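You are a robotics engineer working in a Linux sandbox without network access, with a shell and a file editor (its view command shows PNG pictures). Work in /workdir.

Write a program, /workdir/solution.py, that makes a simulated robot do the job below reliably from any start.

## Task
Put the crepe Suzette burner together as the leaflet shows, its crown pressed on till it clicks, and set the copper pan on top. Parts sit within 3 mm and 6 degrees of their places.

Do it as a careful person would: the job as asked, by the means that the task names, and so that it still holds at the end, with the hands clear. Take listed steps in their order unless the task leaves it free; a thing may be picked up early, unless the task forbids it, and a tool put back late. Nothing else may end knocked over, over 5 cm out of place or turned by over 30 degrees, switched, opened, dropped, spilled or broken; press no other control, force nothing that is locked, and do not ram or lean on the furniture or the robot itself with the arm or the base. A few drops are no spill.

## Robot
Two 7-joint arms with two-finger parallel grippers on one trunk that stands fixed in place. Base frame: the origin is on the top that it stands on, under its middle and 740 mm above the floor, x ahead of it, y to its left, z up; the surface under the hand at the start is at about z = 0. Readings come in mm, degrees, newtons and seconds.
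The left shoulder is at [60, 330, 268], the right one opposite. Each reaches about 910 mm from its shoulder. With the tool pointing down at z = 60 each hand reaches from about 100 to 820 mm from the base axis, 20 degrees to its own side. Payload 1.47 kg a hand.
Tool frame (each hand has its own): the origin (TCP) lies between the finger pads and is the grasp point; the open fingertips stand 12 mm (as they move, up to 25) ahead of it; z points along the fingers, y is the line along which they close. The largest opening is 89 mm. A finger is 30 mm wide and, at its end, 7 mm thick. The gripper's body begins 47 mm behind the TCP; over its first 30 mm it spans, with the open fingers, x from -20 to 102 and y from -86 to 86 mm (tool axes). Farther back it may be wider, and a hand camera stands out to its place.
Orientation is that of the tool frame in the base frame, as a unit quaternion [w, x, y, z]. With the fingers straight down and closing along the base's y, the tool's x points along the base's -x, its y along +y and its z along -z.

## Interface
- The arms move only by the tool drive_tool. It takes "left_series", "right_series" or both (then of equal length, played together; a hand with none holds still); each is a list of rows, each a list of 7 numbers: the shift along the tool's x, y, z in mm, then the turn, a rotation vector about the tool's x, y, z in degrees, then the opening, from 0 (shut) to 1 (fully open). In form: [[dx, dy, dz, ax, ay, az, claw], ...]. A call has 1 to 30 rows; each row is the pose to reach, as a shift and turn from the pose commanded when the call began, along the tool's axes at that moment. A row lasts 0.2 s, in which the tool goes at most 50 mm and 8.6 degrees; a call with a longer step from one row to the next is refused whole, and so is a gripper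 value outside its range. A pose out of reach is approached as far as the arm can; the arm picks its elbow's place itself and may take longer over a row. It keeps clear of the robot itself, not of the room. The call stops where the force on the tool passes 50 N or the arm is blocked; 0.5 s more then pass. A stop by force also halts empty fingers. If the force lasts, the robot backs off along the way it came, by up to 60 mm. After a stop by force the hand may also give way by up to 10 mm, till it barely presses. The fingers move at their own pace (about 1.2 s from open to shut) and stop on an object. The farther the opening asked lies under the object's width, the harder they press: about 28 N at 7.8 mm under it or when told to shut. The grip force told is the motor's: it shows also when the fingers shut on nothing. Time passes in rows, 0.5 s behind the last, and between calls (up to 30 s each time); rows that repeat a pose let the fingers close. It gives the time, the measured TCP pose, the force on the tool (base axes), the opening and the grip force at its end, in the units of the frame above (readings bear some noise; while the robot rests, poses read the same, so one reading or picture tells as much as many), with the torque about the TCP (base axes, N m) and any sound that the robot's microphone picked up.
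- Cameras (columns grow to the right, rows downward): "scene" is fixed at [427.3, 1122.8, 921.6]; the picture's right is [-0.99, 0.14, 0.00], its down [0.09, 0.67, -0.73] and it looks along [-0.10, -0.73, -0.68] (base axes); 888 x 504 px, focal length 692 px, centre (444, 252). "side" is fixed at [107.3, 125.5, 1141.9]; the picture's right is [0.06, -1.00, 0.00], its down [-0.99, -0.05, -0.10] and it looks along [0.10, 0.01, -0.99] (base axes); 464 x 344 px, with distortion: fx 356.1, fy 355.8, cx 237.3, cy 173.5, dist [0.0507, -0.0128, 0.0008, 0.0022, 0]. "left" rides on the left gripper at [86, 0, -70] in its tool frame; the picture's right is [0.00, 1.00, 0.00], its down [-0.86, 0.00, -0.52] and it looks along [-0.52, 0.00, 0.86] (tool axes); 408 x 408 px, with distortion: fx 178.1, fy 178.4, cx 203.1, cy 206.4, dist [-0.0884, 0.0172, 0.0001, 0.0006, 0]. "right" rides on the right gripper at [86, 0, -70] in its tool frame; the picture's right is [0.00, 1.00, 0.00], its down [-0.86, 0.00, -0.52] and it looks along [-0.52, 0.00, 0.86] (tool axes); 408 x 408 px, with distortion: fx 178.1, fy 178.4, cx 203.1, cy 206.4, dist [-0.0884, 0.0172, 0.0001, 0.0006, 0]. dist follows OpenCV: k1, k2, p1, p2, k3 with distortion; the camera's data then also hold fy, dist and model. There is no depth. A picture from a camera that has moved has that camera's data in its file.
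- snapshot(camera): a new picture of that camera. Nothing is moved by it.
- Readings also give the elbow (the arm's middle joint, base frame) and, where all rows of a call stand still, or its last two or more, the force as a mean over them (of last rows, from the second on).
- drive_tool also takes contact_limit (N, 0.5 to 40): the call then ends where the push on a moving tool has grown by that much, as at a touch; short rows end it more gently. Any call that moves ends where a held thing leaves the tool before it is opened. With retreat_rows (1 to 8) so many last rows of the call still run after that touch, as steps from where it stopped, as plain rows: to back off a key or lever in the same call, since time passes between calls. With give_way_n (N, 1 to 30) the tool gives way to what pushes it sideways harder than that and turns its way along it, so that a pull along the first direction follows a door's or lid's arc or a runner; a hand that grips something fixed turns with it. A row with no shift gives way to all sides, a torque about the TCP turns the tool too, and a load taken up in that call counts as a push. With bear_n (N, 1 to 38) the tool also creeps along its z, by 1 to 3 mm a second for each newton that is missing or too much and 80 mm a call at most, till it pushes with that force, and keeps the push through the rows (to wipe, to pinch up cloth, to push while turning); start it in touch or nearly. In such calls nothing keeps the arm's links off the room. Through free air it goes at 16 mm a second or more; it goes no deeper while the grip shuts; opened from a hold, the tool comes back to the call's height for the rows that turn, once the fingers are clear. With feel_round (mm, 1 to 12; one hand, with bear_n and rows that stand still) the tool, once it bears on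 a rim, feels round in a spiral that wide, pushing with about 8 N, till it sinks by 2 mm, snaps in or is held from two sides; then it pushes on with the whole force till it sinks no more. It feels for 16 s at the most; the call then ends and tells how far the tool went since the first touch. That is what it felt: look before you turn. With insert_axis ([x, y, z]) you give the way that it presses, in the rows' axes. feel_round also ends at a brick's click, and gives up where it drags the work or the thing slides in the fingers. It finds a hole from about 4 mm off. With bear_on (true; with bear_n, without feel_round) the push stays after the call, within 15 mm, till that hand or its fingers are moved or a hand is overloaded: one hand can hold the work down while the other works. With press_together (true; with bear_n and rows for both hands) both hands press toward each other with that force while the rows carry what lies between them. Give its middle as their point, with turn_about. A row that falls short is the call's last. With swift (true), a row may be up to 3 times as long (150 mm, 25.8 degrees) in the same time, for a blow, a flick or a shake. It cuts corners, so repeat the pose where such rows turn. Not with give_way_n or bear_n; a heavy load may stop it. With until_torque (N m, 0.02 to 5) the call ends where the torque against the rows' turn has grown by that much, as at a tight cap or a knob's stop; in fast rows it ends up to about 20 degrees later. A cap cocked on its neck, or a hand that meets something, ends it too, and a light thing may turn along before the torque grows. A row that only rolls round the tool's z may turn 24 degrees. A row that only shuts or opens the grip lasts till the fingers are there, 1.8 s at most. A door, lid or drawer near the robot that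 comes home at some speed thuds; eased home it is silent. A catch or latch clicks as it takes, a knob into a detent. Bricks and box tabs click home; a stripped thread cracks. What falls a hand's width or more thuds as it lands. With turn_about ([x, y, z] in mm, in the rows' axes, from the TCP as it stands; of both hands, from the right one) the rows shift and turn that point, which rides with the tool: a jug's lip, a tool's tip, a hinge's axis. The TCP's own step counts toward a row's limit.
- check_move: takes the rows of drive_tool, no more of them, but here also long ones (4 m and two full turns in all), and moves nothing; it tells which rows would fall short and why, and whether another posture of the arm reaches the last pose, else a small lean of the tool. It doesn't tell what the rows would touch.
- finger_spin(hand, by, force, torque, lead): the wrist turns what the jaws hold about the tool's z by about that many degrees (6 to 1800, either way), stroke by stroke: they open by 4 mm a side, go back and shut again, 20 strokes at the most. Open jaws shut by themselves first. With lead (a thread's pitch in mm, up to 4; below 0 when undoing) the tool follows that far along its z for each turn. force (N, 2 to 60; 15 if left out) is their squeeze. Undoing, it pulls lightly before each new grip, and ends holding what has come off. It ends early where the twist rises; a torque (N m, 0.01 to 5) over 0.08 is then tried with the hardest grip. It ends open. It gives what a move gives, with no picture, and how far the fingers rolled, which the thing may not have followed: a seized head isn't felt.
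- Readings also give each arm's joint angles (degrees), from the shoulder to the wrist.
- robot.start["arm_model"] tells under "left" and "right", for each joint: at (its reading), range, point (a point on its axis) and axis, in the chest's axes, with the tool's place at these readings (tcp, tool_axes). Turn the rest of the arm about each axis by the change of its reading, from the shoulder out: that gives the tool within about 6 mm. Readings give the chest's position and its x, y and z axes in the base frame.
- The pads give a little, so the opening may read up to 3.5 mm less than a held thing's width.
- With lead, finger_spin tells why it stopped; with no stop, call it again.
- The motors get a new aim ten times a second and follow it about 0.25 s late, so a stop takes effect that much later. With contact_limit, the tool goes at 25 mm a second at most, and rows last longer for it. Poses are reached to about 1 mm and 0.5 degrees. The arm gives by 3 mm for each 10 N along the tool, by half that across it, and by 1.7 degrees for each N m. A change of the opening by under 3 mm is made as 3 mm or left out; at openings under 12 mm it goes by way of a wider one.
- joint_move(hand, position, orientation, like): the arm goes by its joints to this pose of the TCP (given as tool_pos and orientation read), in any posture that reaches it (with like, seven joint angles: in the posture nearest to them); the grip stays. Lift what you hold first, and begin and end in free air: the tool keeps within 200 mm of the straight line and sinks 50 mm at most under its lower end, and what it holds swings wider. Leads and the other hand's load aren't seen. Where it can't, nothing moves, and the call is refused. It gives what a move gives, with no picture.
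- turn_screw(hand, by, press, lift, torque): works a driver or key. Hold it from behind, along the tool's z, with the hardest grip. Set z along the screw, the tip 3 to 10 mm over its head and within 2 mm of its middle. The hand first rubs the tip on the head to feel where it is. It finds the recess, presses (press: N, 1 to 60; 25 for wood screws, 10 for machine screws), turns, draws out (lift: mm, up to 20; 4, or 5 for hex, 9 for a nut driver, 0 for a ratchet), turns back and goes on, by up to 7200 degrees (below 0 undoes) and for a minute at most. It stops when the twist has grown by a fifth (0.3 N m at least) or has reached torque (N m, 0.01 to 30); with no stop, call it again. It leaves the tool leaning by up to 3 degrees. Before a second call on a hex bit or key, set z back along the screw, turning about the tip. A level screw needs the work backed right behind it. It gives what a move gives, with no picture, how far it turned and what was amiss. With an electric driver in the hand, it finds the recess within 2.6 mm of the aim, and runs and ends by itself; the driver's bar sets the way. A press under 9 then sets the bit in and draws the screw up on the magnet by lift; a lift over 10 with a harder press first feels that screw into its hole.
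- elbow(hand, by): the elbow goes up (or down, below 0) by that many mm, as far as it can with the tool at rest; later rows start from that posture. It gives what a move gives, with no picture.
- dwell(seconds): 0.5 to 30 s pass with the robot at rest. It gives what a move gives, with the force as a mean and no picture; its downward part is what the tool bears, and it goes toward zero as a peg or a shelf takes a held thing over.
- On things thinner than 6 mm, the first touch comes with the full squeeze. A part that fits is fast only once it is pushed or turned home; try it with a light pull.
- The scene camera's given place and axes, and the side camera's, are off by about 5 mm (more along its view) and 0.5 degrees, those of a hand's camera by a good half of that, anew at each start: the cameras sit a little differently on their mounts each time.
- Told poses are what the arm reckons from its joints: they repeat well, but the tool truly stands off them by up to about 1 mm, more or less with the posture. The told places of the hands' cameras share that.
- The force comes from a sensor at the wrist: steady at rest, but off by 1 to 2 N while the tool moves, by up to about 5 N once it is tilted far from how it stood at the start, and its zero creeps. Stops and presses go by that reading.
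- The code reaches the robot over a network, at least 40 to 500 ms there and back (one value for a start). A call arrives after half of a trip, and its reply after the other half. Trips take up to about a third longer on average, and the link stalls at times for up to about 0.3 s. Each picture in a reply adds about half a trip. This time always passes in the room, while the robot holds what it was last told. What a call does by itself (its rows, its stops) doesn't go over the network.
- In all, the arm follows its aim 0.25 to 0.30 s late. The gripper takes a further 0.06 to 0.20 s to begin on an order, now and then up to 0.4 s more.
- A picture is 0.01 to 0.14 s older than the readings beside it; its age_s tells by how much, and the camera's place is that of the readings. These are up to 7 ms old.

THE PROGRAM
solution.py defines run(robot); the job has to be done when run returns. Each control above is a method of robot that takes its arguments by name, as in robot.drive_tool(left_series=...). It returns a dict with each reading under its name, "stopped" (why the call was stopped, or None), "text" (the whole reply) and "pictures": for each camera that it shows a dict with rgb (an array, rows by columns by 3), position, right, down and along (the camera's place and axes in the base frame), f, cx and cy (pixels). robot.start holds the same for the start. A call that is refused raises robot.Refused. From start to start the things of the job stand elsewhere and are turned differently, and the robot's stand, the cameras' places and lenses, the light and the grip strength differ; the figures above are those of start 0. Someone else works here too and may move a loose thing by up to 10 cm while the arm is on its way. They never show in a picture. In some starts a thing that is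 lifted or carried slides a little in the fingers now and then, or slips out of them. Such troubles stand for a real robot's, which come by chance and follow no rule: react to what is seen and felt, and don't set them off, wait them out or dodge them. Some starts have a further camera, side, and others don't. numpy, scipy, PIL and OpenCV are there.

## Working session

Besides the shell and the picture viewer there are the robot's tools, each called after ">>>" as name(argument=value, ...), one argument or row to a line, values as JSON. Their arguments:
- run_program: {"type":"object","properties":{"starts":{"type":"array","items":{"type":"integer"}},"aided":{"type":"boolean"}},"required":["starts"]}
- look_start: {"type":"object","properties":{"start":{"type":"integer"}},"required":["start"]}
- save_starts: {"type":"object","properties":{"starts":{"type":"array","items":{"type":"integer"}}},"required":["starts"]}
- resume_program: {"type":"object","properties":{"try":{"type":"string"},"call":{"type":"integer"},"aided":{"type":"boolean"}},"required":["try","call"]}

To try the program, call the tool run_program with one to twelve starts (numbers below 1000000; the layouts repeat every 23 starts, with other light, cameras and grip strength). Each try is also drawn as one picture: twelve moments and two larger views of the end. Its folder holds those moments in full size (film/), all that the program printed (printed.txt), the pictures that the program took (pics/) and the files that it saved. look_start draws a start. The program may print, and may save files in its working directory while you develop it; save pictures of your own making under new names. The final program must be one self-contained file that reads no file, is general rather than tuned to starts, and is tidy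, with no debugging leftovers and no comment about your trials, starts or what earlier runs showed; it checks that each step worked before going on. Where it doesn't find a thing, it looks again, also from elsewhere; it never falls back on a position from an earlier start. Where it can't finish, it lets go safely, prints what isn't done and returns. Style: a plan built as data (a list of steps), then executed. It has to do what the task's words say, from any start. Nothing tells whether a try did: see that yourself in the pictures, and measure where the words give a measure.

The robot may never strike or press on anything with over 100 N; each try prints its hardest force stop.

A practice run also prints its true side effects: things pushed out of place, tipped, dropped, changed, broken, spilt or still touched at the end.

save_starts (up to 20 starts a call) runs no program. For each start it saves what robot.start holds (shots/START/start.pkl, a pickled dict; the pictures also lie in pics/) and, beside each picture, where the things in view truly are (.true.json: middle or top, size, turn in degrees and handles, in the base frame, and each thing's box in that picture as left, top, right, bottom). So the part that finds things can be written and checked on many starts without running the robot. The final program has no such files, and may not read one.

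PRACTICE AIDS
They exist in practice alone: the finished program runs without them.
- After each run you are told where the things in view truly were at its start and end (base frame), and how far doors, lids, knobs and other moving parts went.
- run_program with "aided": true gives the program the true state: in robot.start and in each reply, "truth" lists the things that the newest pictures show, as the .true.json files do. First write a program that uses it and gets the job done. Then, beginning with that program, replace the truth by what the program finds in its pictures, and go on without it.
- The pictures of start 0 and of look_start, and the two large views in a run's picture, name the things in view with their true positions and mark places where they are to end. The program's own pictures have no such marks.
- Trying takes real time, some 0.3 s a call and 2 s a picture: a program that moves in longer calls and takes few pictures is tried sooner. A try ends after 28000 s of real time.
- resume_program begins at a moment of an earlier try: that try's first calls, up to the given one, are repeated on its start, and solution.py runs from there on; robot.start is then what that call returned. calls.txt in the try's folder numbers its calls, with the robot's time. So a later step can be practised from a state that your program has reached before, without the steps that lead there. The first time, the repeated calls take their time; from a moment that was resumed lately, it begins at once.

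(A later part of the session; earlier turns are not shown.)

```bash
cd /workdir; cat src/h_hold.py; cat src/c_parts.py
```

```text
# ----------------------------------------------------------------------------
# Handling a part
# ----------------------------------------------------------------------------

HIGH = 110.0        # a hand comes to a part from this far above
LIFT = 28.0         # and lifts it this high before it carries it off
CLOSE_LOOK = 45.0   # the last look at a part is taken from this far above its grasp
HOME = 5.0          # a part that stops no higher than this over its place has gone in
MOST_SLIP = 12.0    # a part that slides further in the fingers as it is lifted is put back and taken anew
MOST_PRYING = 1.0   # so is one that pries them further apart
MOST_SWING = 15.0   # and one that turns further in them on its way
# Spreads of a held part (y between the fingers, z downwards): as it was, sunk, slid and swung, prying them apart.
FAST, SUNK = (0.03, 0.3, 0.03, 0.5, 0.04, 0.5), (0.4, 0.3, 4, 0.5, 1, 0.5)
SWUNG, PRYING = (4.5, 0.3, 4.5, 0.5, 6, 0.5), (2, 1, 2, 4, 3, 2)
NUDGES = [(0, 0.9), (0, -0.9), (1.5, 0), (-1.5, 0), (3, 0), (-3, 0), (0, 1.8), (0, -1.8), (4.5, 0), (-4.5, 0)]


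@dataclass
class Hold:
    """One hand's dealings with one part, from taking it to letting it go."""

    cell: Cell
    hand: Hand
    part: Thing
    grasp: Grasp
    take: Stance
    put: Stance
    cost: float
    released: np.ndarray = None  # the tool's pose when it let go

    @classmethod
    def easiest(cls, cell, parts, places, hover, failed, most):
        """The hand, part and grasp that make for the easiest reach at both ends, if there are any."""
        best = None
        for part, hand in product(parts, cell.hands):
            room = cell.room(hand, part, close=True)
            for grasp in sorted(part.shape.grasps_at(part.pose), key=lambda grasp: grasp.cost):
                cost = grasp.cost + 2 * (hand.mount is None) + sum(
                    3 + 5 * (earlier.grasp is grasp) for earlier in failed if earlier.hand is hand)
                limit = (best.cost if best else most) - cost
                take = best_stance(hand.arm, [pose @ grasp.tool for pose in turns_of(part.shape, part.pose)],
                                   HIGH, grasp.balls(grasp.opening), room, limit)
                put = take and best_stance(hand.arm, [pose @ grasp.tool for pose in places],
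                                           hover, grasp.balls(grasp.release), room, limit - take.cost, take.joints)
                if put:
                    best = cls(cell, hand, part, grasp, take, put, cost + take.cost + put.cost)
        return best

    @property
    def goal(self):
        return self.put.tool @ inverse(self.grasp.tool)

    def keeps_level(self):
        """Whether there is a way to carry the part without tipping it."""
        arm, room = self.hand.arm, self.cell.room(self.hand, self.part)
        balls = np.vstack([gripper_balls(self.grasp.width), self.part.shape.balls(inverse(self.grasp.tool))])
        guide = arm.path(self.take.joints, self.put.joints, balls, room + [LOOSE_THINGS])
        return bool(guide and arm.low_path(guide, balls, room))

    def seize(self):
        """Go to the part, look at it twice on the way down, and shut the fingers on it."""
        cell, hand, part, grasp = self.cell, self.hand, self.part, self.grasp
        cell.calibrate(hand)
        if hand.mount is None:
            raise Trouble(f"the {hand.name} hand cannot look at anything from enough sides")
        if not part.shape.period:
            part.pose = self.take.tool @ inverse(grasp.tool)
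        cell.make_way(hand, [self.take, self.put])
        hand.grip(grasp.opening)
        cell.travel(hand, self.take.joints)
        views = [cell.look(hand.name)]
        cell.measure(part.bearer or part, views, level(4, 3))
        cell.check_around(part, views[0])
        back = shift(z=-grasp.inset)
        if not grasp.inset:
            back = frame(CLOSE_LOOK * (part.pose @ grasp.tool)[Z, :3] * (1, 0, 1))
        elif lean_of(part.pose) > 15:
            hand.glide(hand.pose @ back, contact_limit=TOUCH)
        hand.glide(part.pose @ grasp.tool @ back, contact_limit=TOUCH)
        views.append(cell.look(hand.name))
        cell.measure(part, views[1:], level(1.5, 1.5))
        cell.measure(part, views, level(1, 1))
        hand.glide(part.pose @ grasp.tool, contact_limit=TOUCH)
        if length((hand.pose - part.pose @ grasp.tool)[:3, 3]) < 5:
            hand.grip(0)
            if abs(hand.gap - grasp.width) < 3.5:
                return
            hand.grip(grasp.opening)
        hand.glide(hand.pose @ back)
        raise Trouble(f"the fingers have missed the {part.shape.name}")

    def slide(self, offset):
        """Draw the part along the table, let it go and see where it has come to. The arm lags under the drag."""
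        hand, part = self.hand, self.part
        held, asked = inverse(hand.pose) @ part.pose, hand.pose[:3, 3]
        goal = asked + offset
        for _ in range(3):
            short = goal - hand.pose[:3, 3]
            if length(short) > 3:
                hand.glide(frame(short) @ hand.pose, pace=2)
                asked = asked + short
        part.pose = hand.pose @ held
        hand.glide(frame(hand.pose[:3, 3] - asked) @ hand.pose, pace=2)
        hand.grip(self.grasp.opening)
        hand.withdraw()
        self.cell.measure(part, [self.cell.look(hand.name)], level(6, 4))

    def take_up(self, wary):
        """Lift the part. A wary hand puts it back if it does not stay fast in the fingers."""
        hand, part = self.hand, self.part
        self.seize()
        bearer, pose = part.bearer, part.pose
        part.ride_on(hand)
        part.local[Y, 3] = inverse(self.grasp.tool)[Y, 3]
        hand.load, hand.load_gap = part, hand.gap
        self.look()
        hand.rise(LIFT)
        self.look()
        slip = length((part.local @ self.grasp.tool)[:3, 3])
        if wary and (slip > MOST_SLIP or hand.gap > hand.load_gap + MOST_PRYING):
            self.lower()
            self.let_go(bearer)
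            part.pose = pose
            raise Lost(part, "has slid in the fingers")

    def look(self):
        """Take a view, and see from it how the part lies in the fingers: it may have swung or slid."""
        hand, part = self.hand, self.part
        view = self.cell.look(hand.name)
        pivot = hand.pose @ shift(z=finger_reach(hand.gap) - 10) @ turn(Y, heading(-hand.pose[Z, [Z, X]]))

        def match(spread, sunk=0):
            pose = frame(sunk * pivot[:3, Z]) @ part.pose
            return fit(part.shape, pose, [view], spread, self.cell.screens(part), pivot)

        fits = [match(FAST), match(SUNK), max(match(SWUNG, sunk) for sunk in (0, 9, 18)), match(PRYING)]
        if max(fits).score > SURE:
            part.pose = plainest(fits).pose
        elif fits[0].extent > 100:
            raise Trouble(f"it does not show how the {part.shape.name} lies in the fingers")
        return view

    def set_down(self, place, hover, poise):
        """Carry the part over a place, line it up and lower it. Tells whether it went home."""
        cell, hand, part, grasp = self.cell, self.hand, self.part, self.grasp
        put = best_stance(hand.arm, [pose @ inverse(part.local) for pose in turns_of(part.shape, place.pose)], hover,
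                          grasp.balls(grasp.release), cell.room(hand, close=True), 2 * FAIR_COST, hand.joints)
        if put is None and length((place.pose - self.goal)[:3, 3]) < 10:
            put = self.put
        if put is None:
            raise Trouble(f"the {hand.name} hand cannot reach the place")
        self.put, held, turned = put, part.local, turn(Z, yaw_of(inverse(place.pose) @ put.tool @ part.local))

        def aim(height, nudge=(0, 0)):
            return shift(z=height) @ place.pose @ shift(*nudge) @ turned @ inverse(part.local)

        def look(spread):
            view = self.look()
            if length(to_twist(inverse(held) @ part.local)[3:]) > MOST_SWING:
                raise Trouble(f"the {part.shape.name} has swung round in the fingers")
            if place.bearer:
                cell.measure(place.bearer, [view], spread)

        cell.make_way(hand, [put])
        cell.convey(hand, put.joints)
        look(level(3, 2, SAG))
        for _ in range(3):
            hand.glide(aim(poise), contact_limit=TOUCH)
            look(level(1, 0.7, SAG))
            if length(to_twist(inverse(hand.pose) @ aim(poise))) < 1.5:
                break
        lowest, middle, nudges = np.inf, np.zeros(2), []
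        nudge = middle
        while True:
            hand.glide(aim(-6, nudge), pace=3, contact_limit=TOUCH)
            self.look()
            height = part.pose[Z, 3] - place.pose[Z, 3]
            if height < lowest - 3:
                lowest, middle, nudges = height, nudge, list(NUDGES)
            if height < HOME or height > poise - 2 or not nudges:
                return height < HOME
            nudge = middle + nudges.pop(0)
            hand.glide(aim(height + 4, nudge), pace=3)

    def lower(self):
        """Bring the part straight down till it rests on something."""
        hand = self.hand
        height = carry(self.part.pose, self.part.shape.edges[:, :3])[:, Z].min()
        hand.glide(shift(z=-height - 6) @ hand.pose, pace=5, contact_limit=TOUCH)

    def let_go(self, bearer):
        hand, grasp = self.hand, self.grasp
        self.part.ride_on(bearer)
        hand.load, self.released = None, hand.pose
        hand.grip(grasp.release)
        if grasp.inset:
            hand.glide(hand.pose @ shift(z=-grasp.inset))

    def nudge_to(self, pose):
        """Take the part again just as it was let go, and draw it a little way to a pose. Tells whether it could."""
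        cell, hand, part, grasp = self.cell, self.hand, self.part, self.grasp
        if self.released is None or length((self.released - part.pose @ grasp.tool)[:3, 3]) > 12:
            return False
        cell.travel(hand, self.put.joints)
        cell.anchored(part.bearer, [cell.look(hand.name)])
        for back in (grasp.inset, 0):
            hand.glide(self.released @ shift(z=-back), contact_limit=TOUCH)
        reached = length((hand.pose - self.released)[:3, 3]) < 4
        if reached:
            hand.grip(0)
            held = inverse(hand.pose) @ part.pose
            hand.glide(pose @ inverse(held), pace=1, contact_limit=TOUCH)
            part.pose = hand.pose @ held
        self.let_go(part.bearer)
        return reached


# ----------------------------------------------------------------------------
# The things on the table. Each has its own frame, with z = 0 under its foot.
# ----------------------------------------------------------------------------

EDGE_STEP = 2.0
EDGE, DARK, WARM, INK = "edge", "dark", "warm", "ink"
UPRIGHT = np.eye(4)


def circle(radius, z, x=0.0, y=0.0, arc=(0, 360)):
    """Edge samples: rows of a point and the edge's direction there."""
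    count = round(np.radians(arc[1] - arc[0]) * radius / EDGE_STEP)
    angle = np.radians(arc[0] + (np.arange(count) + 0.5) / count * (arc[1] - arc[0]))
    cos, sin = np.cos(angle), np.sin(angle)
    return np.c_[x + radius * cos, y + radius * sin, z + 0 * angle, -sin, cos, 0 * angle]


def line(start, end, step=EDGE_STEP):
    span = np.subtract(end, start, dtype=float)
    count = max(2, round(length(span) / step))
    share = np.arange(1, count + 1)[:, None] / (count + 1)
    return np.c_[start + share * span, np.tile(span / length(span), (count, 1))]


def rings(radii, z, x=0.0, y=0.0):
    return np.vstack([circle(radius, z, x, y) for radius in radii])


def stripes(x0, x1, ys, z):
    return np.vstack([line((x0, y, z), (x1, y, z)) for y in ys])


def plate(outline, half):
    """The edges of a plate with this outline in x and z."""
    sides = [line((a[0], y, a[1]), (b[0], y, b[1])) for a, b in zip(outline, outline[1:]) for y in (-half, half)]
    corners = [line((x, -half, z), (x, half, z), 1.0) for x, z in dict.fromkeys(outline)]
    return np.vstack(sides + corners)


def box(x0, x1, half, z0, z1):
    return plate([(x0, z0), (x0, z1), (x1, z1), (x1, z0), (x0, z0)], half)


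def moved(pose, edges):
    return np.c_[carry(pose, edges[:, :3]), edges[:, 3:] @ pose[:3, :3].T]


@dataclass
class Grasp:
    tool: np.ndarray    # the tool's pose in the part's frame
    width: float
    opening: float
    cost: float
    inset: float = 0.0  # so much of the way in and out goes along the fingers

    @property
    def release(self):
        return min(self.opening, self.width + 12)

    def balls(self, gap):
        """The gripper's bulk at the grasp and on its way there along the fingers."""
        balls = gripper_balls(gap)
        return np.vstack([balls, balls - (0, 0, self.inset, 0)]) if self.inset else balls


def pinches(place, width, opening, tilts=(0, 15, -15, 30, -30, 45, -45), cost=0.0):
    """Grasps whose fingertips reach down to `place` and close along its y, upright or leaning."""
    grasps = []
    for tilt in tilts:
        lean = np.sin(np.radians(tilt))
        tool = place @ shift(z=(15 - 20 * abs(lean)) * abs(lean)) @ turn(Y, tilt) @ turn(Z, 180) @ FINGERS_DOWN
        tool = tool @ shift(-20 * lean, 0, -finger_reach(width))
        grasps.append(Grasp(tool, width, opening, cost + abs(tilt) / 12 + (tilt < 0)))
    return grasps


@dataclass(eq=False)
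class Shape:
    name: str
    edges: np.ndarray
    solid: Callable      # solid(x, y, z) is true inside the thing
    bulk: list           # blocks that enclose it
    marks: list = ()     # (kind, level samples, weight): what it is known by from afar
    drums: list = ()     # upright cylinders as blocks, whose outline depends on the view
    period: float = 360  # it is the same after a turn by so much; 0 if it is round
    grasps: list = ()
    fallen_grasps: list = ()  # others for when it is not upright, if it needs them
    lookalikes: list = ()  # poses in which it looks nearly the same
    sides: list = ()       # poses in which it comes to lie if it falls over
    side_marks: list = ()  # what it is known by when it lies flat
    tips: list = ()        # poses into which it may tip in a slot

    def attitude(self, pose):
        """The way of resting on the table, upright or on a side, that is nearest to this pose."""
        return max([UPRIGHT, *self.sides], key=lambda attitude: attitude[Z, :3] @ pose[Z, :3])

    def ways_up(self, pose):
        """The attitudes in which it may be set aside from this pose, the better first."""
        attitude = self.attitude(pose)
        return UPRIGHT, self.sides[0] if lean_of(attitude) > 135 else attitude

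    def grasps_at(self, pose):
        return self.fallen_grasps if self.fallen_grasps and lean_of(pose) > 15 else self.grasps

    def propped(self, pose):
        """Whether in this pose it would be lying on something other than the table."""
        stand = pose @ inverse(self.attitude(pose))
        return lean_of(stand) > 5 or stand[Z, 3] > 5

    def balls(self, pose):
        """Small balls that are strewn over its edges when it has this pose."""
        points = carry(pose, self.edges[:, :3])
        points = points[np.unique(points // 20, axis=0, return_index=True)[1]]
        return np.c_[points, np.full(len(points), 3)]

    def outline(self, eye):
        """Its edges for an eye at this place in its frame."""
        edges = [self.edges]
        for drum in self.drums:
            towards = carry(inverse(drum.pose), eye)[:2]
            if length(towards) > drum.radius:
                aside = np.degrees(np.arccos(drum.radius / length(towards)))
                side = line((drum.radius + 0.01, 0, 0), (drum.radius + 0.01, 0, drum.height))
                edges += [moved(drum.pose @ turn(Z, heading(towards) + way * aside), side) for way in (-1, 1)]
        return np.vstack(edges)


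def rolling(radius):
    """The sides of a round thing."""
    return [shift(z=radius) @ turn(X, 90)]


def joined(members):
    """One shape made of several (shape, pose); the first gives it its name."""
    def solid(*coordinates):
        points = np.stack(coordinates, -1)
        return np.any([shape.solid(*np.moveaxis(carry(inverse(pose), points), -1, 0)) for shape, pose in members], 0)

    return replace(members[0][0], solid=solid,
                   edges=np.vstack([moved(pose, shape.edges) for shape, pose in members]),
                   drums=[drum.placed(pose) for shape, pose in members for drum in shape.drums])


def base_shape():
    """The post with its notch stands towards -y."""
    post = [plate([(x * 14.5, 16), (x * 9.6, 71.8)], 7.35) for x in (-1, 1)]
    post.append(plate([(-4.55, 64.8), (4.55, 64.8)], 7.35))
    steps = [circle(*step) for step in ((84.8, 1.8), (84.8, 12), (80.9, 16), (56.1, 16), (53.4, 24),
                                        (31.1, 24), (31.1, 32.2), (27.3, 32.2))]

    def solid(x, y, z):
        r = np.hypot(x, y)
        body = z < np.interp(r, [53.4, 56, 56.05, 80.9, 84.7, 84.75], [24, 22, 16, 16, 12, -99])
        top = np.interp(abs(x), [4.55, 7.6, 9.6, 14.5, 14.6], [64.8, 71.8, 71.8, 16, -99])
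        return (z > 1.8) & (body | between(r, 27.3, 31.1) & (z < 32.2) | between(y, -69.8, -55.1) & (z < top))

    return Shape(
        "burner base", np.vstack(steps + [moved(shift(0, -62.45), np.vstack(post))]), solid,
        bulk=[Block(shift(), 16, 85), Block(shift(), 24, 56), Block(shift(), 32, 31, bore=26),
              Block(shift(0, -62.5), 72, half_x=12, half_y=7.5)],
        marks=[(EDGE, circle(84.8, 10), 0.3), (DARK, rings((45, 75), 16), 0.3), (WARM, circle(29, 32), 0.2),
               (WARM, rings((3, 6), 62, 0, -62), 0.1), (WARM, rings((3, 6), 32, 0, -62), 0.1)],
        grasps=[grasp for yaw in (60, 90, 120, 240, 270, 300) for grasp in
                pinches(upright(0, 0, 25.5, yaw), 62.2, 80, [0])])


def cup_shape():
    def solid(x, y, z):
        r = np.hypot(x, y)
        return (r < 25) & between(z, 0, np.where(r > 21.85, 36, 4))

    return Shape(
        "fuel cup", np.vstack([rings((25, 21.85), 36), circle(25, 0), circle(21.85, 4)]), solid,
        bulk=[Block(shift(), 36, 25)],
        marks=[(EDGE, circle(25, 36), 0.4), (EDGE, circle(21.85, 36), 0.6), (EDGE, circle(23, 3), 0.3),
               (WARM, rings((5, 12, 19), 36), -1.0)],
        drums=[Block(shift(z=2), 33, 25)], period=0, grasps=pinches(shift(z=12), 50, 70), sides=rolling(25))


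def wick_shape():
    def solid(x, y, z):
        return between(z, 0, np.interp(np.hypot(x, y), [5.2, 6.95, 7, 20.9, 21], [54, 51, 26, 26, -99]))

    return Shape(
        "wick block", np.vstack([rings((21, 7), 26), circle(21, 1.5), circle(5.2, 54)]), solid,
        bulk=[Block(shift(), 26, 21), Block(shift(), 54, 7)],
        marks=[(EDGE, circle(21, 26), 0.5), (EDGE, circle(21, 3), 0.3), (WARM, rings((2, 4), 36), 0.25),
               (WARM, rings((2, 4), 46), 0.25), (WARM, rings((17, 26), 26), -0.5)],
        drums=[Block(shift(z=3), 22, 21), Block(shift(z=27), 24, 7)],
        period=0, grasps=pinches(shift(z=35), 14, 34), sides=rolling(21))


def crown_shape():
    def solid(x, y, z):
        return between(np.hypot(x, y), 7.8, 29) & between(z, 0, 14)

    return Shape(
        "burner crown", np.vstack([rings((29, 7.8), 14), circle(29, 0)]), solid,
        bulk=[Block(shift(), 14, 29)],
        marks=[(EDGE, circle(29, 14), 0.5), (EDGE, circle(7.8, 14), 0.15), (WARM, rings((13, 19, 25), 14), 0.45),
               (WARM, rings((39, 45), 14), -0.6)],
        drums=[Block(shift(z=1), 12, 29)], period=0, grasps=pinches(shift(z=2.5), 58, 78))


def regulator_shape():
    """The disc lies at the origin and the arm runs along x."""
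    edges = [circle(25, z, arc=(10, 350)) for z in (0, 3.1)] + [stripes(26, 83, (-3.7, 3.7), z) for z in (0, 3.1)]
    edges += [circle(2.54, 3.1, *(spin(Z, angle) @ (18.57, 0, 0))[:2]) for angle in range(0, 360, 30)]
    edges += [rings((11.57, 7.64), 11), circle(11.57, 3.1), box(84.1, 119.7, 7.7, 0, 14)]

    def solid(x, y, z):
        r = np.hypot(x, y)
        return ((between(r, 7.64, 25) | between(x, 20, 90) & (abs(y) < 3.7)) & between(z, 0, 3.1)
                | between(r, 7.64, 11.57) & between(z, 0, 11)
                | between(x, 84.1, 119.7) & (abs(y) < 7.7) & between(z, 0, 14))

    grasps = pinches(upright(100, 0, 3, 180), 16, 36) + pinches(upright(100, 0, 3, 0), 16, 36, cost=4)
    for yaw in (0, 45, 135, 180, 225, 315):
        grasps += pinches(upright(0, 0, 4.8, yaw), 23.1, 40, cost=4 + 2 * between(yaw, 90, 270))
    return Shape(
        "flame regulator", np.vstack(edges), solid,
        bulk=[Block(shift(), 3, 25), Block(shift(), 11, 11.6), Block(shift(55), 3, half_x=35, half_y=4),
              Block(shift(102), 14, half_x=18, half_y=7.7)],
        marks=[(EDGE, circle(25, 3), 0.35), (EDGE, stripes(28, 82, (-3.7, 3.7), 3), 0.3),
               (EDGE, stripes(86, 118, (-8.5, 8.5), 10), 0.2), (DARK, stripes(88, 116, (-4, 0, 4), 10), 0.4),
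               (DARK, stripes(70, 135, (-24, 24), 10), -0.4), (WARM, rings((12, 20), 3), -0.4)],
        grasps=grasps)


NOTCHES = (90, -30, 210)
GUARD_ON_HEAD = shift(z=84) @ turn(Y, 180)


def guard_shape():
    """The window faces -y, as the base's post does."""
    edges = []
    for radius in (57, 60):
        front = -np.sqrt(radius**2 - 15**2)
        edges += [circle(radius, 0, arc=(-73, 253)), circle(radius, 62, arc=(-103, -77))]
        edges += [line((x, front, 0), (x, front, 62)) for x in (-15, 15)]
        edges += [circle(radius, 84, arc=(angle + 5, angle + 115)) for angle in NOTCHES]
    notch = moved(shift(0, -58.33), plate([(-4.5, 84), (-4.5, 70), (4.5, 70), (4.5, 84)], 1.5))
    edges += [moved(turn(Z, angle + 90), notch) for angle in NOTCHES]

    def solid(x, y, z):
        in_notch = (abs(wrap(np.degrees(np.arctan2(y, x)) - 90, 120)) < 4.55) & (z > 70)
        in_window = (abs(x) < 15) & (y < 0) & (z < 62)
        return between(np.hypot(x, y), 57, 60) & between(z, 0, 84) & ~in_notch & ~in_window

    def on_rim(angles):
        return [grasp for angle in angles for way in (90, -90)
                for grasp in pinches(turn(Z, angle) @ upright(57.7, 0, 60, way), 5, 26, (0, 15, -15, 45, -45))]

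    grasps = on_rim([angle + offset for angle in NOTCHES for offset in (30, 60, 90)])
    by_foot = [replace(grasp, tool=GUARD_ON_HEAD @ grasp.tool) for grasp in on_rim(range(0, 181, 45))]
    return Shape(
        "wind guard", np.vstack(edges), solid,
        bulk=[Block(shift(), 84, 60, bore=57)],
        marks=[(EDGE, rings((56.5, 60.5), 84), 0.5), (WARM, circle(58.5, 76), 0.35), (WARM, circle(58.5, 32), 0.35)],
        drums=[Block(shift(z=2), 81, 60)], grasps=grasps, lookalikes=[turn(Z, 120), turn(Z, 240)],
        fallen_grasps=[replace(grasp, inset=45) for grasp in grasps + by_foot], sides=[*rolling(60), GUARD_ON_HEAD])


def support_shape():
    """The slot that straddles the guard's wall lies at the origin, the tall tip towards x."""
    outline = [(-14.6, 0), (-14.6, 16), (-34.6, 30.3), (-34.6, 42.2), (17.5, 42.2), (22.5, 49),
               (29, 49), (29, 32.3), (14.6, 16), (14.6, 0)]

    def solid(x, y, z):
        top = np.interp(x, [17.5, 22.5], [42.2, 49])
        bottom = np.interp(x, [-34.6, -14.6, -14.5, 14.5, 14.6, 29], [30.3, 16, 0, 0, 16, 32.3])
        return (abs(y) < 3.95) & between(x, -34.6, 29) & between(z, bottom, top)

    grasps = pinches(upright(21, 0, 24, 180), 8, 22) + pinches(upright(-22, 0, 25, 0), 8, 22, cost=0.5)
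    grasps += [grasp for yaw in (0, 180) for grasp in pinches(upright(0, 0, 33, yaw), 8, 22, cost=4)]
    sides = {way: shift(z=4) @ turn(X, 90 * way) @ shift(z=-30) for way in (1, -1)}
    for way, facing in product(sides, (1, -1)):
        towards_top = facing * np.array([45, 35, 55, 15, 0, -15])
        lying = pinches(upright(-2.8, -7 * way, 1, -90 * way * facing), 63.6, 80, towards_top, cost=5)
        lying += pinches(upright(-5, 8.9 * way, 1, 90 - 90 * facing), 42.2, 54, (0, 15, -15), cost=5)
        grasps += [replace(grasp, tool=inverse(sides[way]) @ grasp.tool) for grasp in lying]
    on_edge = [turn(Y, angle) @ shift(-x, 0, -z)
               for angle, x, z in ((66, 14.6, 0), (-56.6, -14.6, 0), (186.8, 22.5, 49))]
    edges = plate(outline, 4)
    around = np.vstack([line((-46, 0, z), (41, 0, z), 3) for z in range(-10, 60, 3)])
    inside = solid(*around[:, :3].T)
    return Shape(
        "pan support", edges, solid,
        bulk=[Block(shift(-3, 0, 16), 30, half_x=32, half_y=4), Block(shift(), 16, half_x=15, half_y=4)],
        marks=[(EDGE, stripes(-33, 27, (-4, 4), 42), 0.4), (DARK, stripes(-32, 26, (-1, 1), 38), 0.5),
               (DARK, stripes(-50, 45, (-24, 24), 38), -0.7)],
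        grasps=grasps, lookalikes=[shift(-5) @ turn(Z, 180)], sides=[*sides.values(), *on_edge],
        side_marks=[(EDGE, edges[edges[:, Y] == 4] * (1, 0, 1, 1, 1, 1), 0.5), (DARK, around[inside], 0.7),
                    (DARK, around[~inside], -0.8)],
        tips=[shift(z=25) @ turn(Y, angle) @ shift(z=-25) for angle in (-54, -36, -18, 18, 36, 54)])


SLOTS = [shift(0, y, 4) for y in (-45, 0, 45)]


def rack_shape():
    def solid(x, y, z):
        return (abs(x) < 30) & (abs(y) < 65) & between(z, 0, 16)

    edges = box(-30, 30, 65, 0, 16)
    return Shape(
        "slotted block", edges, solid,
        bulk=[Block(shift(), 16, half_x=30, half_y=65)],
        marks=[(EDGE, edges[edges[:, Z] == 16], 0.6), (WARM, stripes(-26, 26, (-59, -22, 22, 59), 16), 0.6),
               (WARM, stripes(-26, 26, (-80, 80), 16), -0.3), (DARK, stripes(-24, 24, (-45, 0, 45), 38), 0.2),
               (DARK, stripes(-60, 60, (-90, 90), 16), -0.2)],
        period=180)


def pan_shape():
    """The bowl lies at the origin and the handle runs along x."""
    handle = [(91, 23.3), (111.1, 35), (200, 42.6), (200, 34.1), (111.1, 25.7), (95, 18.7)]

    def solid(x, y, z):
        r = np.hypot(x, y)
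        return ((r < 89.8) & (z > 0.2) & between(z - np.interp(r, [68.8, 88.3], [2, 26.6]), -2.2, -0.2)
                | (abs(y) < 7) & between(x, 89, 200)
                & between(z - np.interp(x, [91, 111, 200], [23.3, 35, 42.6]), -8.2, -0.2))

    on_wall = shift(73.4, 0, 6.7) @ turn(Y, 39.8)
    grasps = [replace(grasp, inset=38) for angle in 22.5 * np.arange(1, 16) for way in (90, -90) for grasp in
              pinches(turn(Z, angle) @ on_wall @ turn(Z, way), 3, 12, [0], 6 - 6 * np.cos(np.radians(angle)))]
    return Shape(
        "copper pan", np.vstack([rings((90, 88.35), 26.65), circle(68.8, 2), circle(69.75, 0), plate(handle, 7.35)]),
        solid,
        bulk=[Block(shift(), 28, 90), Block(shift(145, 0, 20), 24, half_x=55, half_y=7.4)],
        marks=[(EDGE, circle(89.8, 26), 0.45), (EDGE, circle(69, 3), 0.3),
               (WARM, stripes(105, 195, (-3, 3), 36), 0.35)],
        grasps=grasps)


def leaflet_shape():
    """A board that leans back towards y, with three rows of drawings on it and a wall behind it."""
    sheet = shift(0, -94) @ turn(X, 62.5)

    def printed(middles, half, up):
        return moved(sheet, np.vstack([line((x - half, up, 0), (x + half, up, 0), 4) for x in middles]))

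    def solid(x, y, z):
        return (abs(x) < 210) & (y < 45) & between(z, 0, (y + 93) * 1.9)

    rules = [printed([0], 205, up) for up in (0, 90, 178, 265, 297)]
    columns = [moved(sheet, line((x, 92, 0), (x, 265, 0), 4)) for x in (-210, -100, 0, 100, 210)]
    wall = Block(shift(0, 610), 2000, half_x=3000, half_y=500)
    odds_and_ends = Block(shift(0, 50), 140, half_x=3000, half_y=70, least=8)
    drawings, paper = (-150, -50, 50, 145), (-100, 0, 100)
    return Shape(
        "leaflet", np.vstack(rules + columns), solid,
        bulk=[Block(sheet @ shift(0, 150, -100), 102, half_x=212, half_y=152), wall, odds_and_ends],
        marks=[(INK, printed(drawings, 22, 195), 0.35), (INK, printed(paper, 12, 228), -0.3),
               (INK, printed(drawings, 20, 114), 0.35), (INK, printed(paper, 16, 114), -0.35),
               (INK, printed((-117, 82), 20, 40), 0.3), (INK, printed((-178, -45, 0, 25), 18, 40), -0.35)])


BASE, CUP, WICK, CROWN, REGULATOR = base_shape(), cup_shape(), wick_shape(), crown_shape(), regulator_shape()
GUARD, SUPPORT, RACK, PAN = guard_shape(), support_shape(), rack_shape(), pan_shape()
LEAFLET = leaflet_shape()
```

```bash
cd /workdir; cat src/g_cell.py
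```

```text
# ----------------------------------------------------------------------------
# The work cell: what stands where, and how the arms get about and look around in it
# ----------------------------------------------------------------------------

LOOSE_THINGS = Block(shift(), 85, half_x=3000, half_y=3000)  # the layer in which anything may stand
RESTS = np.array([(azimuth, back, 0, elbow, 0, 180 - back - elbow, 0)
                  for azimuth in (-55, -30, -80, 0, -105, 15, 35)
                  for back, elbow in ((-45, 135), (-20, 115), (-20, 135), (-5, 95), (-5, 125), (10, 70))], float)
TOUCH = 8.0                   # N, the push that counts as a touch
ARM_MARGIN = 10.0             # added where the arms come near each other
SAG = 2.0                     # an arm may stand this much higher or lower than it reckons
FAIR_COST = 25.0
PROMISING, LEAD = 0.6, 0.15   # from afar a fit is believed with this promise and this lead over the next
WINDOWS = sorted(product((0, 100, -100), repeat=2), key=length)  # where around its last place a part may have fallen
TUMBLED = (3, 3, 3, 7, 7, 5)  # the spread of a first guess at how a fallen part lies
ASKEW = [(3, 3, 4, 4, 4, 4), (9, 9, 12, 9, 9, 9)]  # spreads of a part that may not have gone into its place


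def level(place, turning, height=0.5):
    """The spread of a thing that stands on a level surface."""
    return np.array([place, place, height, 0.1, 0.1, turning])


class Cell:
    def __init__(self, robot):
        self.robot = robot
        self.hands = [Hand(robot, name) for name in ("left", "right")]
        self.stand = POLE + [block for hand in self.hands for block in hand.arm.pedestal]
        self.things = []
        self.doubted = set()

    def thing(self, shape):
        return next(thing for thing in self.things if thing.shape is shape)

    def other(self, hand):
        return self.hands[hand is self.hands[0]]

    def riders(self, thing):
        return [rider for rider in self.things if rider.bearer is thing]

    def wanted(self, thing):
        """Whether the job needs this thing: it can do without an empty block."""
        return thing.shape is not RACK or bool(self.riders(thing))

    def neighbours(self, thing):
        return [near for near in self.things if near is not thing and near.bearer is not thing]

    # Moving

    def room(self, hand, without=None, close=False):
        """The blocks that a hand has to keep off, but for the other arm's moving links."""
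        other = self.other(hand).arm
        blocks = POLE + other.pedestal + [other.shoulder_room, FENCE]
        for thing in self.things:
            if thing is not without and thing is not hand.load:
                known = close and BASE in (thing.shape, getattr(thing.bearer, "shape", None))
                blocks += [block.placed(thing.pose, 4 if known else 1) for block in thing.shape.bulk]
        return blocks

    def gaps(self, part, points):
        """How far these points keep from everything but this part."""
        blocks = self.room(self.hands[0], part) + self.hands[0].arm.pedestal
        return np.min([block.distance(points) for block in blocks], 0)

    def openness(self, part, spots):
        """How good these spots on the table are for a part: clear of all else, and near to both hands."""
        return np.minimum(self.gaps(part, spots), 120) - 0.15 * length(spots[:, :2] - (320, 0))

    def free_places(self, part, attitude):
        """Poses in which a part may be set aside on the table."""
        spots = np.array([(x, y, 10) for x in range(200, 561, 30) for y in range(-300, 301, 30)])
        merits = self.openness(part, spots)
        poses = [upright(*spot[:2], 0, yaw) @ attitude
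                 for spot in spots[np.argsort(-merits)[:9:3]] for yaw in range(0, 360, 30)]
        return [pose for pose in poses if self.gaps(part, carry(pose, part.shape.edges[::5, :3])).min() > 15]

    def handle_room(self, shape, pose):
        """How far the end of a part's handle keeps from the robot's stand and from the leaflet, on its way down."""
        leaflet = self.thing(LEAFLET)
        blocks = self.stand + [block.placed(leaflet.pose) for block in LEAFLET.bulk if block.least < 0]
        end = carry(pose, shape.edges[shape.edges[:, X] > 110, :3])
        return min(block.distance(np.vstack([end, end + (0, 0, 45)])).min() for block in blocks)

    @staticmethod
    def arm_blocks(hand, joints):
        centres, radii = hand.arm.balls(joints, gripper_balls(FULL_GAP))
        return [Block(shift(*centre) @ shift(z=-radius), 2 * radius, radius)
                for centre, radius in zip(centres, radii + ARM_MARGIN) if radius > 15 + ARM_MARGIN]

    def air(self, hand):
        """The blocks that bound the free air in which an arm travels."""
        other = self.other(hand)
        return self.room(hand) + [LOOSE_THINGS] + self.arm_blocks(other, other.joints)

    def travel(self, hand, joints):
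        """Take an arm through free air to a posture."""
        hand.withdraw()
        hand.free_height = 0.0
        for _ in range(4):
            path = hand.arm.path(hand.joints, joints, hand.balls(), self.air(hand))
            if path is None:
                break
            if hand.follow(path):
                return
        raise Trouble(f"there is no way through for the {hand.name} arm")

    def convey(self, hand, joints):
        """Take an arm with its load to a posture, as low over the table as the things on it allow."""
        arm, balls, air = hand.arm, hand.balls(), self.air(hand)
        room = [block for block in air if block is not LOOSE_THINGS]
        if arm.clearance(hand.joints, balls, room) < 5:
            hand.withdraw()
        raised = arm.nearest(shift(z=max(hand.free_height - hand.pose[Z, 3], 0)) @ hand.pose, hand.joints)
        guide = raised is not None and arm.path(raised, joints, balls, air)
        path = guide and arm.low_path([hand.joints, *guide], balls, room)
        if path:
            hand.free_height = max(hand.free_height, arm.tool(joints)[Z, 3])
        if not (path and hand.follow(path)):
            self.travel(hand, joints)

    def rest(self, hand, passing):
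        """Where an arm may stay folded up, clear of these postures of the other; None if it does already."""
        rests, balls = np.vstack([hand.joints, RESTS]), gripper_balls(FULL_GAP)
        spare = hand.arm.clearance(rests, balls, self.room(hand) + [LOOSE_THINGS])
        spare = np.where(spare > 7, np.minimum(spare + 25, 60), -np.inf)
        for joints in passing:
            spare = np.minimum(spare, hand.arm.clearance(rests, balls, self.arm_blocks(self.other(hand), joints)))
        spare[0] += (60 if spare[0] > 25 else 5) if length(RESTS - hand.joints).min() < 20 else -np.inf
        best = np.argmax(spare - 0.2 * np.arange(len(rests)))
        return rests[best] if best else None

    def make_way(self, hand, stances=()):
        """Fold the other arm up, so that this one can take these stances."""
        other = self.other(hand)
        if not hand.load:
            hand.withdraw()
        other.withdraw()
        stops = [hand.joints] + [found.joints for found in stances]
        rest = self.rest(other, [joints for a, b in zip(stops, stops[1:]) for joints in passage(a, b, 25)[1:]])
        if rest is None:
            return
        if (other.arm.clearance(rest, other.balls(), self.arm_blocks(hand, hand.joints)) < 20
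                or other.arm.path(other.joints, rest, other.balls(), self.air(other)) is None):
            own = self.rest(hand, np.linspace(other.joints, rest, 6))
            if own is not None:
                self.travel(hand, own)
        self.travel(other, rest)

    def reach_over(self, part, top, gap):
        """Bring the fingertips of the handier hand over a point on a part. Gives the hand and its pose in touch."""
        options = []
        for hand, tilt, yaw in product(self.hands, (0, 15, -15, 35), range(0, 360, 15)):
            tool = pinches(upright(*top, yaw), gap, gap, [tilt])[0].tool
            found = hand.mount is not None and stance(hand.arm, tool, -70 * tool[:3, Z], gripper_balls(gap),
                                                      self.room(hand, part, close=True), like=hand.joints)
            options += [(found.cost + abs(tilt) / 5, found, hand)] if found else []
        if not options:
            raise Trouble(f"no hand can reach the {part.shape.name}")
        _, found, hand = min(options, key=lambda option: option[0])
        self.make_way(hand, [found])
        hand.grip(gap)
        self.travel(hand, found.joints)
        return hand, found.tool

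    def draw_out(self, part):
        """Put the fingertips on a part that cannot be grasped as it lies, and draw it towards the open table."""
        points = carry(part.pose, part.shape.edges[:, :3])
        top = np.r_[points.mean(0)[:2], points[:, Z].max()]
        ways = circle(50, 0)[:, :3]
        way = ways[np.argmax(self.openness(part, (*top[:2], 10) + ways) + 0.3 * abs(ways @ part.pose[:3, Y]))]
        hand, touching = self.reach_over(part, top, 0)
        hand.glide(touching @ shift(z=-8), contact_limit=TOUCH)
        hand.glide(touching @ shift(z=top[Z]), pace=2, contact_limit=TOUCH / 2)
        hand.glide(frame(way) @ hand.pose, pace=3, bear_n=TOUCH / 2)
        hand.withdraw()
        part.pose = frame(way) @ part.pose
        self.find_again(part)

    def outlook(self, hand, tools, limit=FAIR_COST):
        """The best stance in free air among these poses of the tool, if there is any."""
        return best_stance(hand.arm, tools, 0, hand.balls(), self.air(hand), limit, hand.joints)

    def look_from(self, hand, joints):
        """The view of a hand's camera in this posture, or None if the arm cannot get there."""
        try:
            self.travel(hand, joints)
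        except Lost:
            raise
        except Trouble:
            return None
        return self.look(hand.name)

    def look_over(self, hand, place, heights, slants=(0.2, -0.5)):
        """Views of a place by a hand's camera, from as many sides as there are heights, at the first slant it can."""
        def outlook(above, aside):
            tools = [above @ shift(aside) @ turn(Y, tilt) @ FINGERS_DOWN for tilt in (0, 15, -15)]
            return self.outlook(hand, tools, 12)

        self.make_way(hand)
        yaws = []
        for height in heights:
            for slant in slants:
                options = {yaw: outlook(upright(*place[:2], height, yaw), slant * height) for yaw in range(0, 360, 20)}
                if any(options.values()):
                    break
            merits = {yaw: abs(wrap(np.subtract(yaws, yaw))).min(initial=120) / 12 - found.cost
                      for yaw, found in options.items() if found}
            for yaw in sorted(merits, key=merits.get, reverse=True)[:3]:
                view = self.look_from(hand, options[yaw].joints)
                if view:
                    yaws.append(yaw)
                    yield view
                    break

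    # Looking

    def view(self, camera, picture):
        balls = [block.balls() for block in POLE + self.hands[0].arm.column + self.hands[1].arm.column]
        carrier = None
        for hand in self.hands:
            covering = np.column_stack(hand.arm.balls(hand.joints, gripper_balls(hand.gap)))
            balls.append(covering[:LOWER_BALLS.start] if hand.name == camera else covering)
            carrier = hand if hand.name == camera else carrier
        if carrier is None:
            return View(picture, np.eye(4), np.vstack(balls))
        carrier.follow_camera(picture)
        mount = np.eye(4) if carrier.mount is None else carrier.mount
        return View(picture, mount, np.vstack(balls), carrier.pose, carrier.gap)

    def look(self, camera):
        return self.view(camera, self.robot.snapshot(camera=camera)["pictures"][camera])

    def screens(self, thing):
        """What stands near enough to hide a thing, apart from its riders."""
        return [(near.pose, near.shape.solid) for near in self.neighbours(thing)
                if length((near.pose - thing.pose)[:3, 3]) < 220]

    def whole(self, thing):
        """The shape of a thing with all that rides on it."""
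        riders = [(rider.shape, rider.local) for rider in self.riders(thing)]
        return joined([(thing.shape, np.eye(4))] + riders) if riders else thing.shape

    def match(self, thing, views, spread, pose=None):
        """Fit a thing, with its riders, to these views, from its own pose or from another."""
        pose = thing.pose if pose is None else pose
        attitude = thing.shape.attitude(pose)
        stand = pose @ inverse(attitude)
        if thing.shape.propped(pose) and not thing.bearer:
            spread = np.maximum(spread, (1, 1, 1, 1.5, 1.5, 1.5))
        elif not thing.bearer:
            stand = upright(*stand[:2, 3], 0, yaw_of(stand))
        spread = np.multiply(spread, (1, 1, 1, 1, 1, bool(thing.shape.period) or attitude is not UPRIGHT))
        return fit(self.whole(thing), stand @ attitude, views, spread, self.screens(thing), stand)

    def measure(self, thing, views, spread):
        """Correct a thing's pose by these views."""
        found = self.match(thing, views, spread)
        if found.score < SURE:
            raise Lost(thing)
        thing.pose = found.pose

    def anchored(self, thing, views):
        """The views that show a thing, each shifted to show it just where it is thought to stand."""
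        shown = []
        for view in views:
            found = self.match(thing, [view], level(2, 1, SAG))
            view.pose = frame((thing.pose - found.pose)[:3, 3]) @ view.pose
            shown += [view] if found.score > SURE else []
        if not shown:
            raise Lost(thing)
        return shown

    def seating(self, part, views, tips=()):
        """Fit a part that rides on another: where it is thought to sit, unless it clearly lies askew."""
        askew = max(self.match(part, views, spread, part.pose @ tip) for spread in ASKEW for tip in [UPRIGHT, *tips])
        return plainest([self.match(part, views, level(1, 1)), askew], 0.15)

    def check_around(self, thing, view):
        """Make sure that the neighbours of a thing have not been moved."""
        for near in self.things:
            if (not near.bearer and near.shape is not LEAFLET and near not in self.doubted
                    and near not in (thing, thing.bearer) and length((near.pose - thing.pose)[:2, 3]) < 260):
                found = self.match(near, [view], level(4, 4))
                if found.score < SURE / 2 and found.extent > 80:
                    self.doubted.add(near)
                    raise Lost(near)

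    def confirm(self, thing, views, spread, pose):
        """Fit a thing from a first guess at its pose, which may be wrong about a window or a handle."""
        found = self.match(thing, views, spread, pose)
        if any(part.shape in (GUARD, PAN) for part in [thing] + self.riders(thing)):
            found = self.match(thing, views, spread,
                               best_turn(self.whole(thing), found.pose, views, self.screens(thing)))
        return found

    def pick_out(self, thing, chart, allowed):
        """Fits of a thing at its likeliest places on a chart, where nothing else stands; the most promising first."""
        points = np.dstack([chart.places, np.full(allowed.shape, 1.0)])
        for block in POLE[:1] + [hand.arm.column[0] for hand in self.hands] + [
                replace(block, bore=0).placed(near.pose) for near in self.neighbours(thing)
                for block in near.shape.bulk]:
            allowed = allowed & (np.maximum(block.distance(points), block.least) > 7)
        leads = []
        for pose, likeness in chart.candidates(thing.shape, allowed, 6):
            pose = min(turns_of(thing.shape, pose), key=lambda turned: abs(yaw_of(inverse(thing.pose) @ turned)))
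            leads.append(replace(self.confirm(thing, chart.views, level(3, 4), pose), likeness=likeness))
        return sorted(leads, key=lambda lead: -lead.promise)

    def inspect(self, thing):
        """Look at a thing from close by, to tell which way round it and its riders stand. Gives the views."""
        place = thing.pose[:3, 3]
        height = max([140] + [carry(near.pose, near.shape.edges[:, :3])[:, Z].max() + 56
                              for near in self.things if length(near.pose[:2, 3] - place[:2]) < 70])
        for hand in sorted(self.hands, key=lambda hand: abs(length(place[:2] - hand.arm.shoulder[:2]) - 380)):
            self.calibrate(hand)
            views = list(self.look_over(hand, place, [height] * 3))
            if views:
                break
        else:
            raise Trouble(f"no hand can look at the {thing.shape.name}")
        self.measure(thing, views, level(4, 4))
        for part in [thing] + self.riders(thing):
            if part.shape.lookalikes and not part.fitted:
                spread, poses = level(1, 1) if lean_of(part.pose) < 5 else TUMBLED, [part.pose]
                if part.shape is GUARD:
                    poses.append(best_turn(GUARD, part.pose @ GUARD_ON_HEAD, views, self.screens(part)))
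                part.pose = max(self.match(part, views, spread, pose @ twin)
                                for pose in poses for twin in [UPRIGHT, *part.shape.lookalikes]).pose
        return views

    def sweep(self, azimuths):
        """Views of the whole table: from the fixed cameras and from each hand at these bearings."""
        views = []
        for hand in self.hands:
            self.make_way(hand)
            for azimuth in azimuths:
                foot = shift(*hand.arm.shoulder[:2])
                found = self.outlook(hand, [
                    foot @ turn(Z, -hand.arm.side * (azimuth + more)) @ upright(reach, 0, 330) @ turn(Y, -8)
                    @ turn(Z, 180) @ FINGERS_DOWN for more, reach in ((0, 330), (0, 260), (-15, 260), (15, 260))])
                views.append(found and self.look_from(hand, found.joints))
        self.make_way(self.hands[0])
        views += [self.look(camera) for camera in self.robot.start["pictures"] if camera in ("scene", "side")]
        return [view for view in views if view]

    def table_chart(self, views):
        chart = Chart(views, (-300, -950), (950, 950), 2.5)
        return chart, between(chart.places[..., X], -150, 800) & (abs(chart.places[..., Y]) < 800)

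    def find_again(self, thing):
        """Find a thing that has gone from its place, and which way round it stands."""
        bearer, local = thing.bearer, thing.local
        if bearer:
            thing.ride_on(None)
            try:
                self.search(bearer)
                views = self.inspect(bearer)
            finally:
                thing.bearer, thing.local = bearer, local
            found = self.seating(thing, views, thing.shape.tips)
            if found.score > SURE:
                thing.pose = found.pose
                return
            thing.ride_on(None)
            thing.fitted = False
        self.search(thing)
        if thing.shape in (GUARD, RACK, SUPPORT):
            self.inspect(thing)

    def search(self, thing):
        """Look for a thing around its last place first, then all over the table."""
        def everywhere():
            yield from self.sightings(thing, thing.pose, WINDOWS)
            leads = self.pick_out(thing, *self.table_chart(self.sweep((95, 50, 0, -45))))
            yield self.close_in(thing, leads, WINDOWS[:1])

        found = clearest(everywhere())
        if found.merit < FOUND:
            raise Trouble(f"the {thing.shape.name} is nowhere to be seen")
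        thing.pose = found.pose

    def close_in(self, thing, leads, windows=()):
        """The best fit of a thing from close by, at the places that promise most from afar."""
        return clearest(found for lead in leads[:3] for found in self.sightings(thing, lead.pose, windows))

    def sightings(self, thing, pose, windows):
        """Look around a pose, and give fits of a thing there: as it would stand, then as it might have fallen."""
        place, known = pose[:2, 3], self.neighbours(thing)
        for hand in sorted(self.hands, key=lambda hand: (not hand.load, length(hand.pose[:2, 3] - place))):
            self.calibrate(hand, thing)
            views = []
            for view in self.look_over(hand, place, (240, 240, 300)):
                views.append(view)
                if len(views) > 1:
                    chart = Chart(views, place - 330, place + 330)
                    leads = self.pick_out(thing, chart, length(chart.places - place) < 170)
                    yield max(leads + [self.match(thing, views, level(3, 3), pose)], key=lambda lead: lead.merit)
            if len(views) > 1 and windows and thing.shape not in (BASE, RACK):
                chart = Chart([view.without(known) for view in views], place - 330, place + 330)
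                relief = chart.relief(known)
                for window in windows:
                    best = max(self.confirm(thing, chart.views, TUMBLED, guess)
                               for guess in chart.tumbled(thing.shape, relief, place + window, 12))
                    yield self.match(thing, views, level(1, 1), best.pose)

    def calibrate(self, hand, astray=None):
        """Find out how a hand's camera sits on it, unless that is known, by looking at one thing from all sides."""
        def awkwardness(thing):
            distance = length(thing.pose[:2, 3] - hand.arm.shoulder[:2])
            return abs(distance - 340) - 130 * (thing.shape is BASE)

        standing = [thing for thing in self.things if thing.shape in (BASE, GUARD, RACK, CROWN, REGULATOR)
                    and not thing.bearer and thing is not astray]
        for thing in sorted(standing, key=awkwardness):
            if hand.mount is not None:
                break
            views, poses = [], []
            lowest = 135 + 50 * any(rider.shape is GUARD for rider in self.riders(thing))
            for view in self.look_over(hand, thing.pose[:3, 3], np.add(lowest, (80, 0, 0, 80, 0))):
                seen = self.match(thing, [view], (5, 5, 4, 0.5, 0.5, 3))
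                if seen.score < SURE:
                    raise Lost(thing)
                views.append(view)
                poses.append(seen.pose)
            if len(views) > 3:
                mount, pose, score = mounting(self.whole(thing), views, poses, self.screens(thing))
                if score < SURE:
                    raise Lost(thing)
                hand.mount, thing.pose = mount, pose
```

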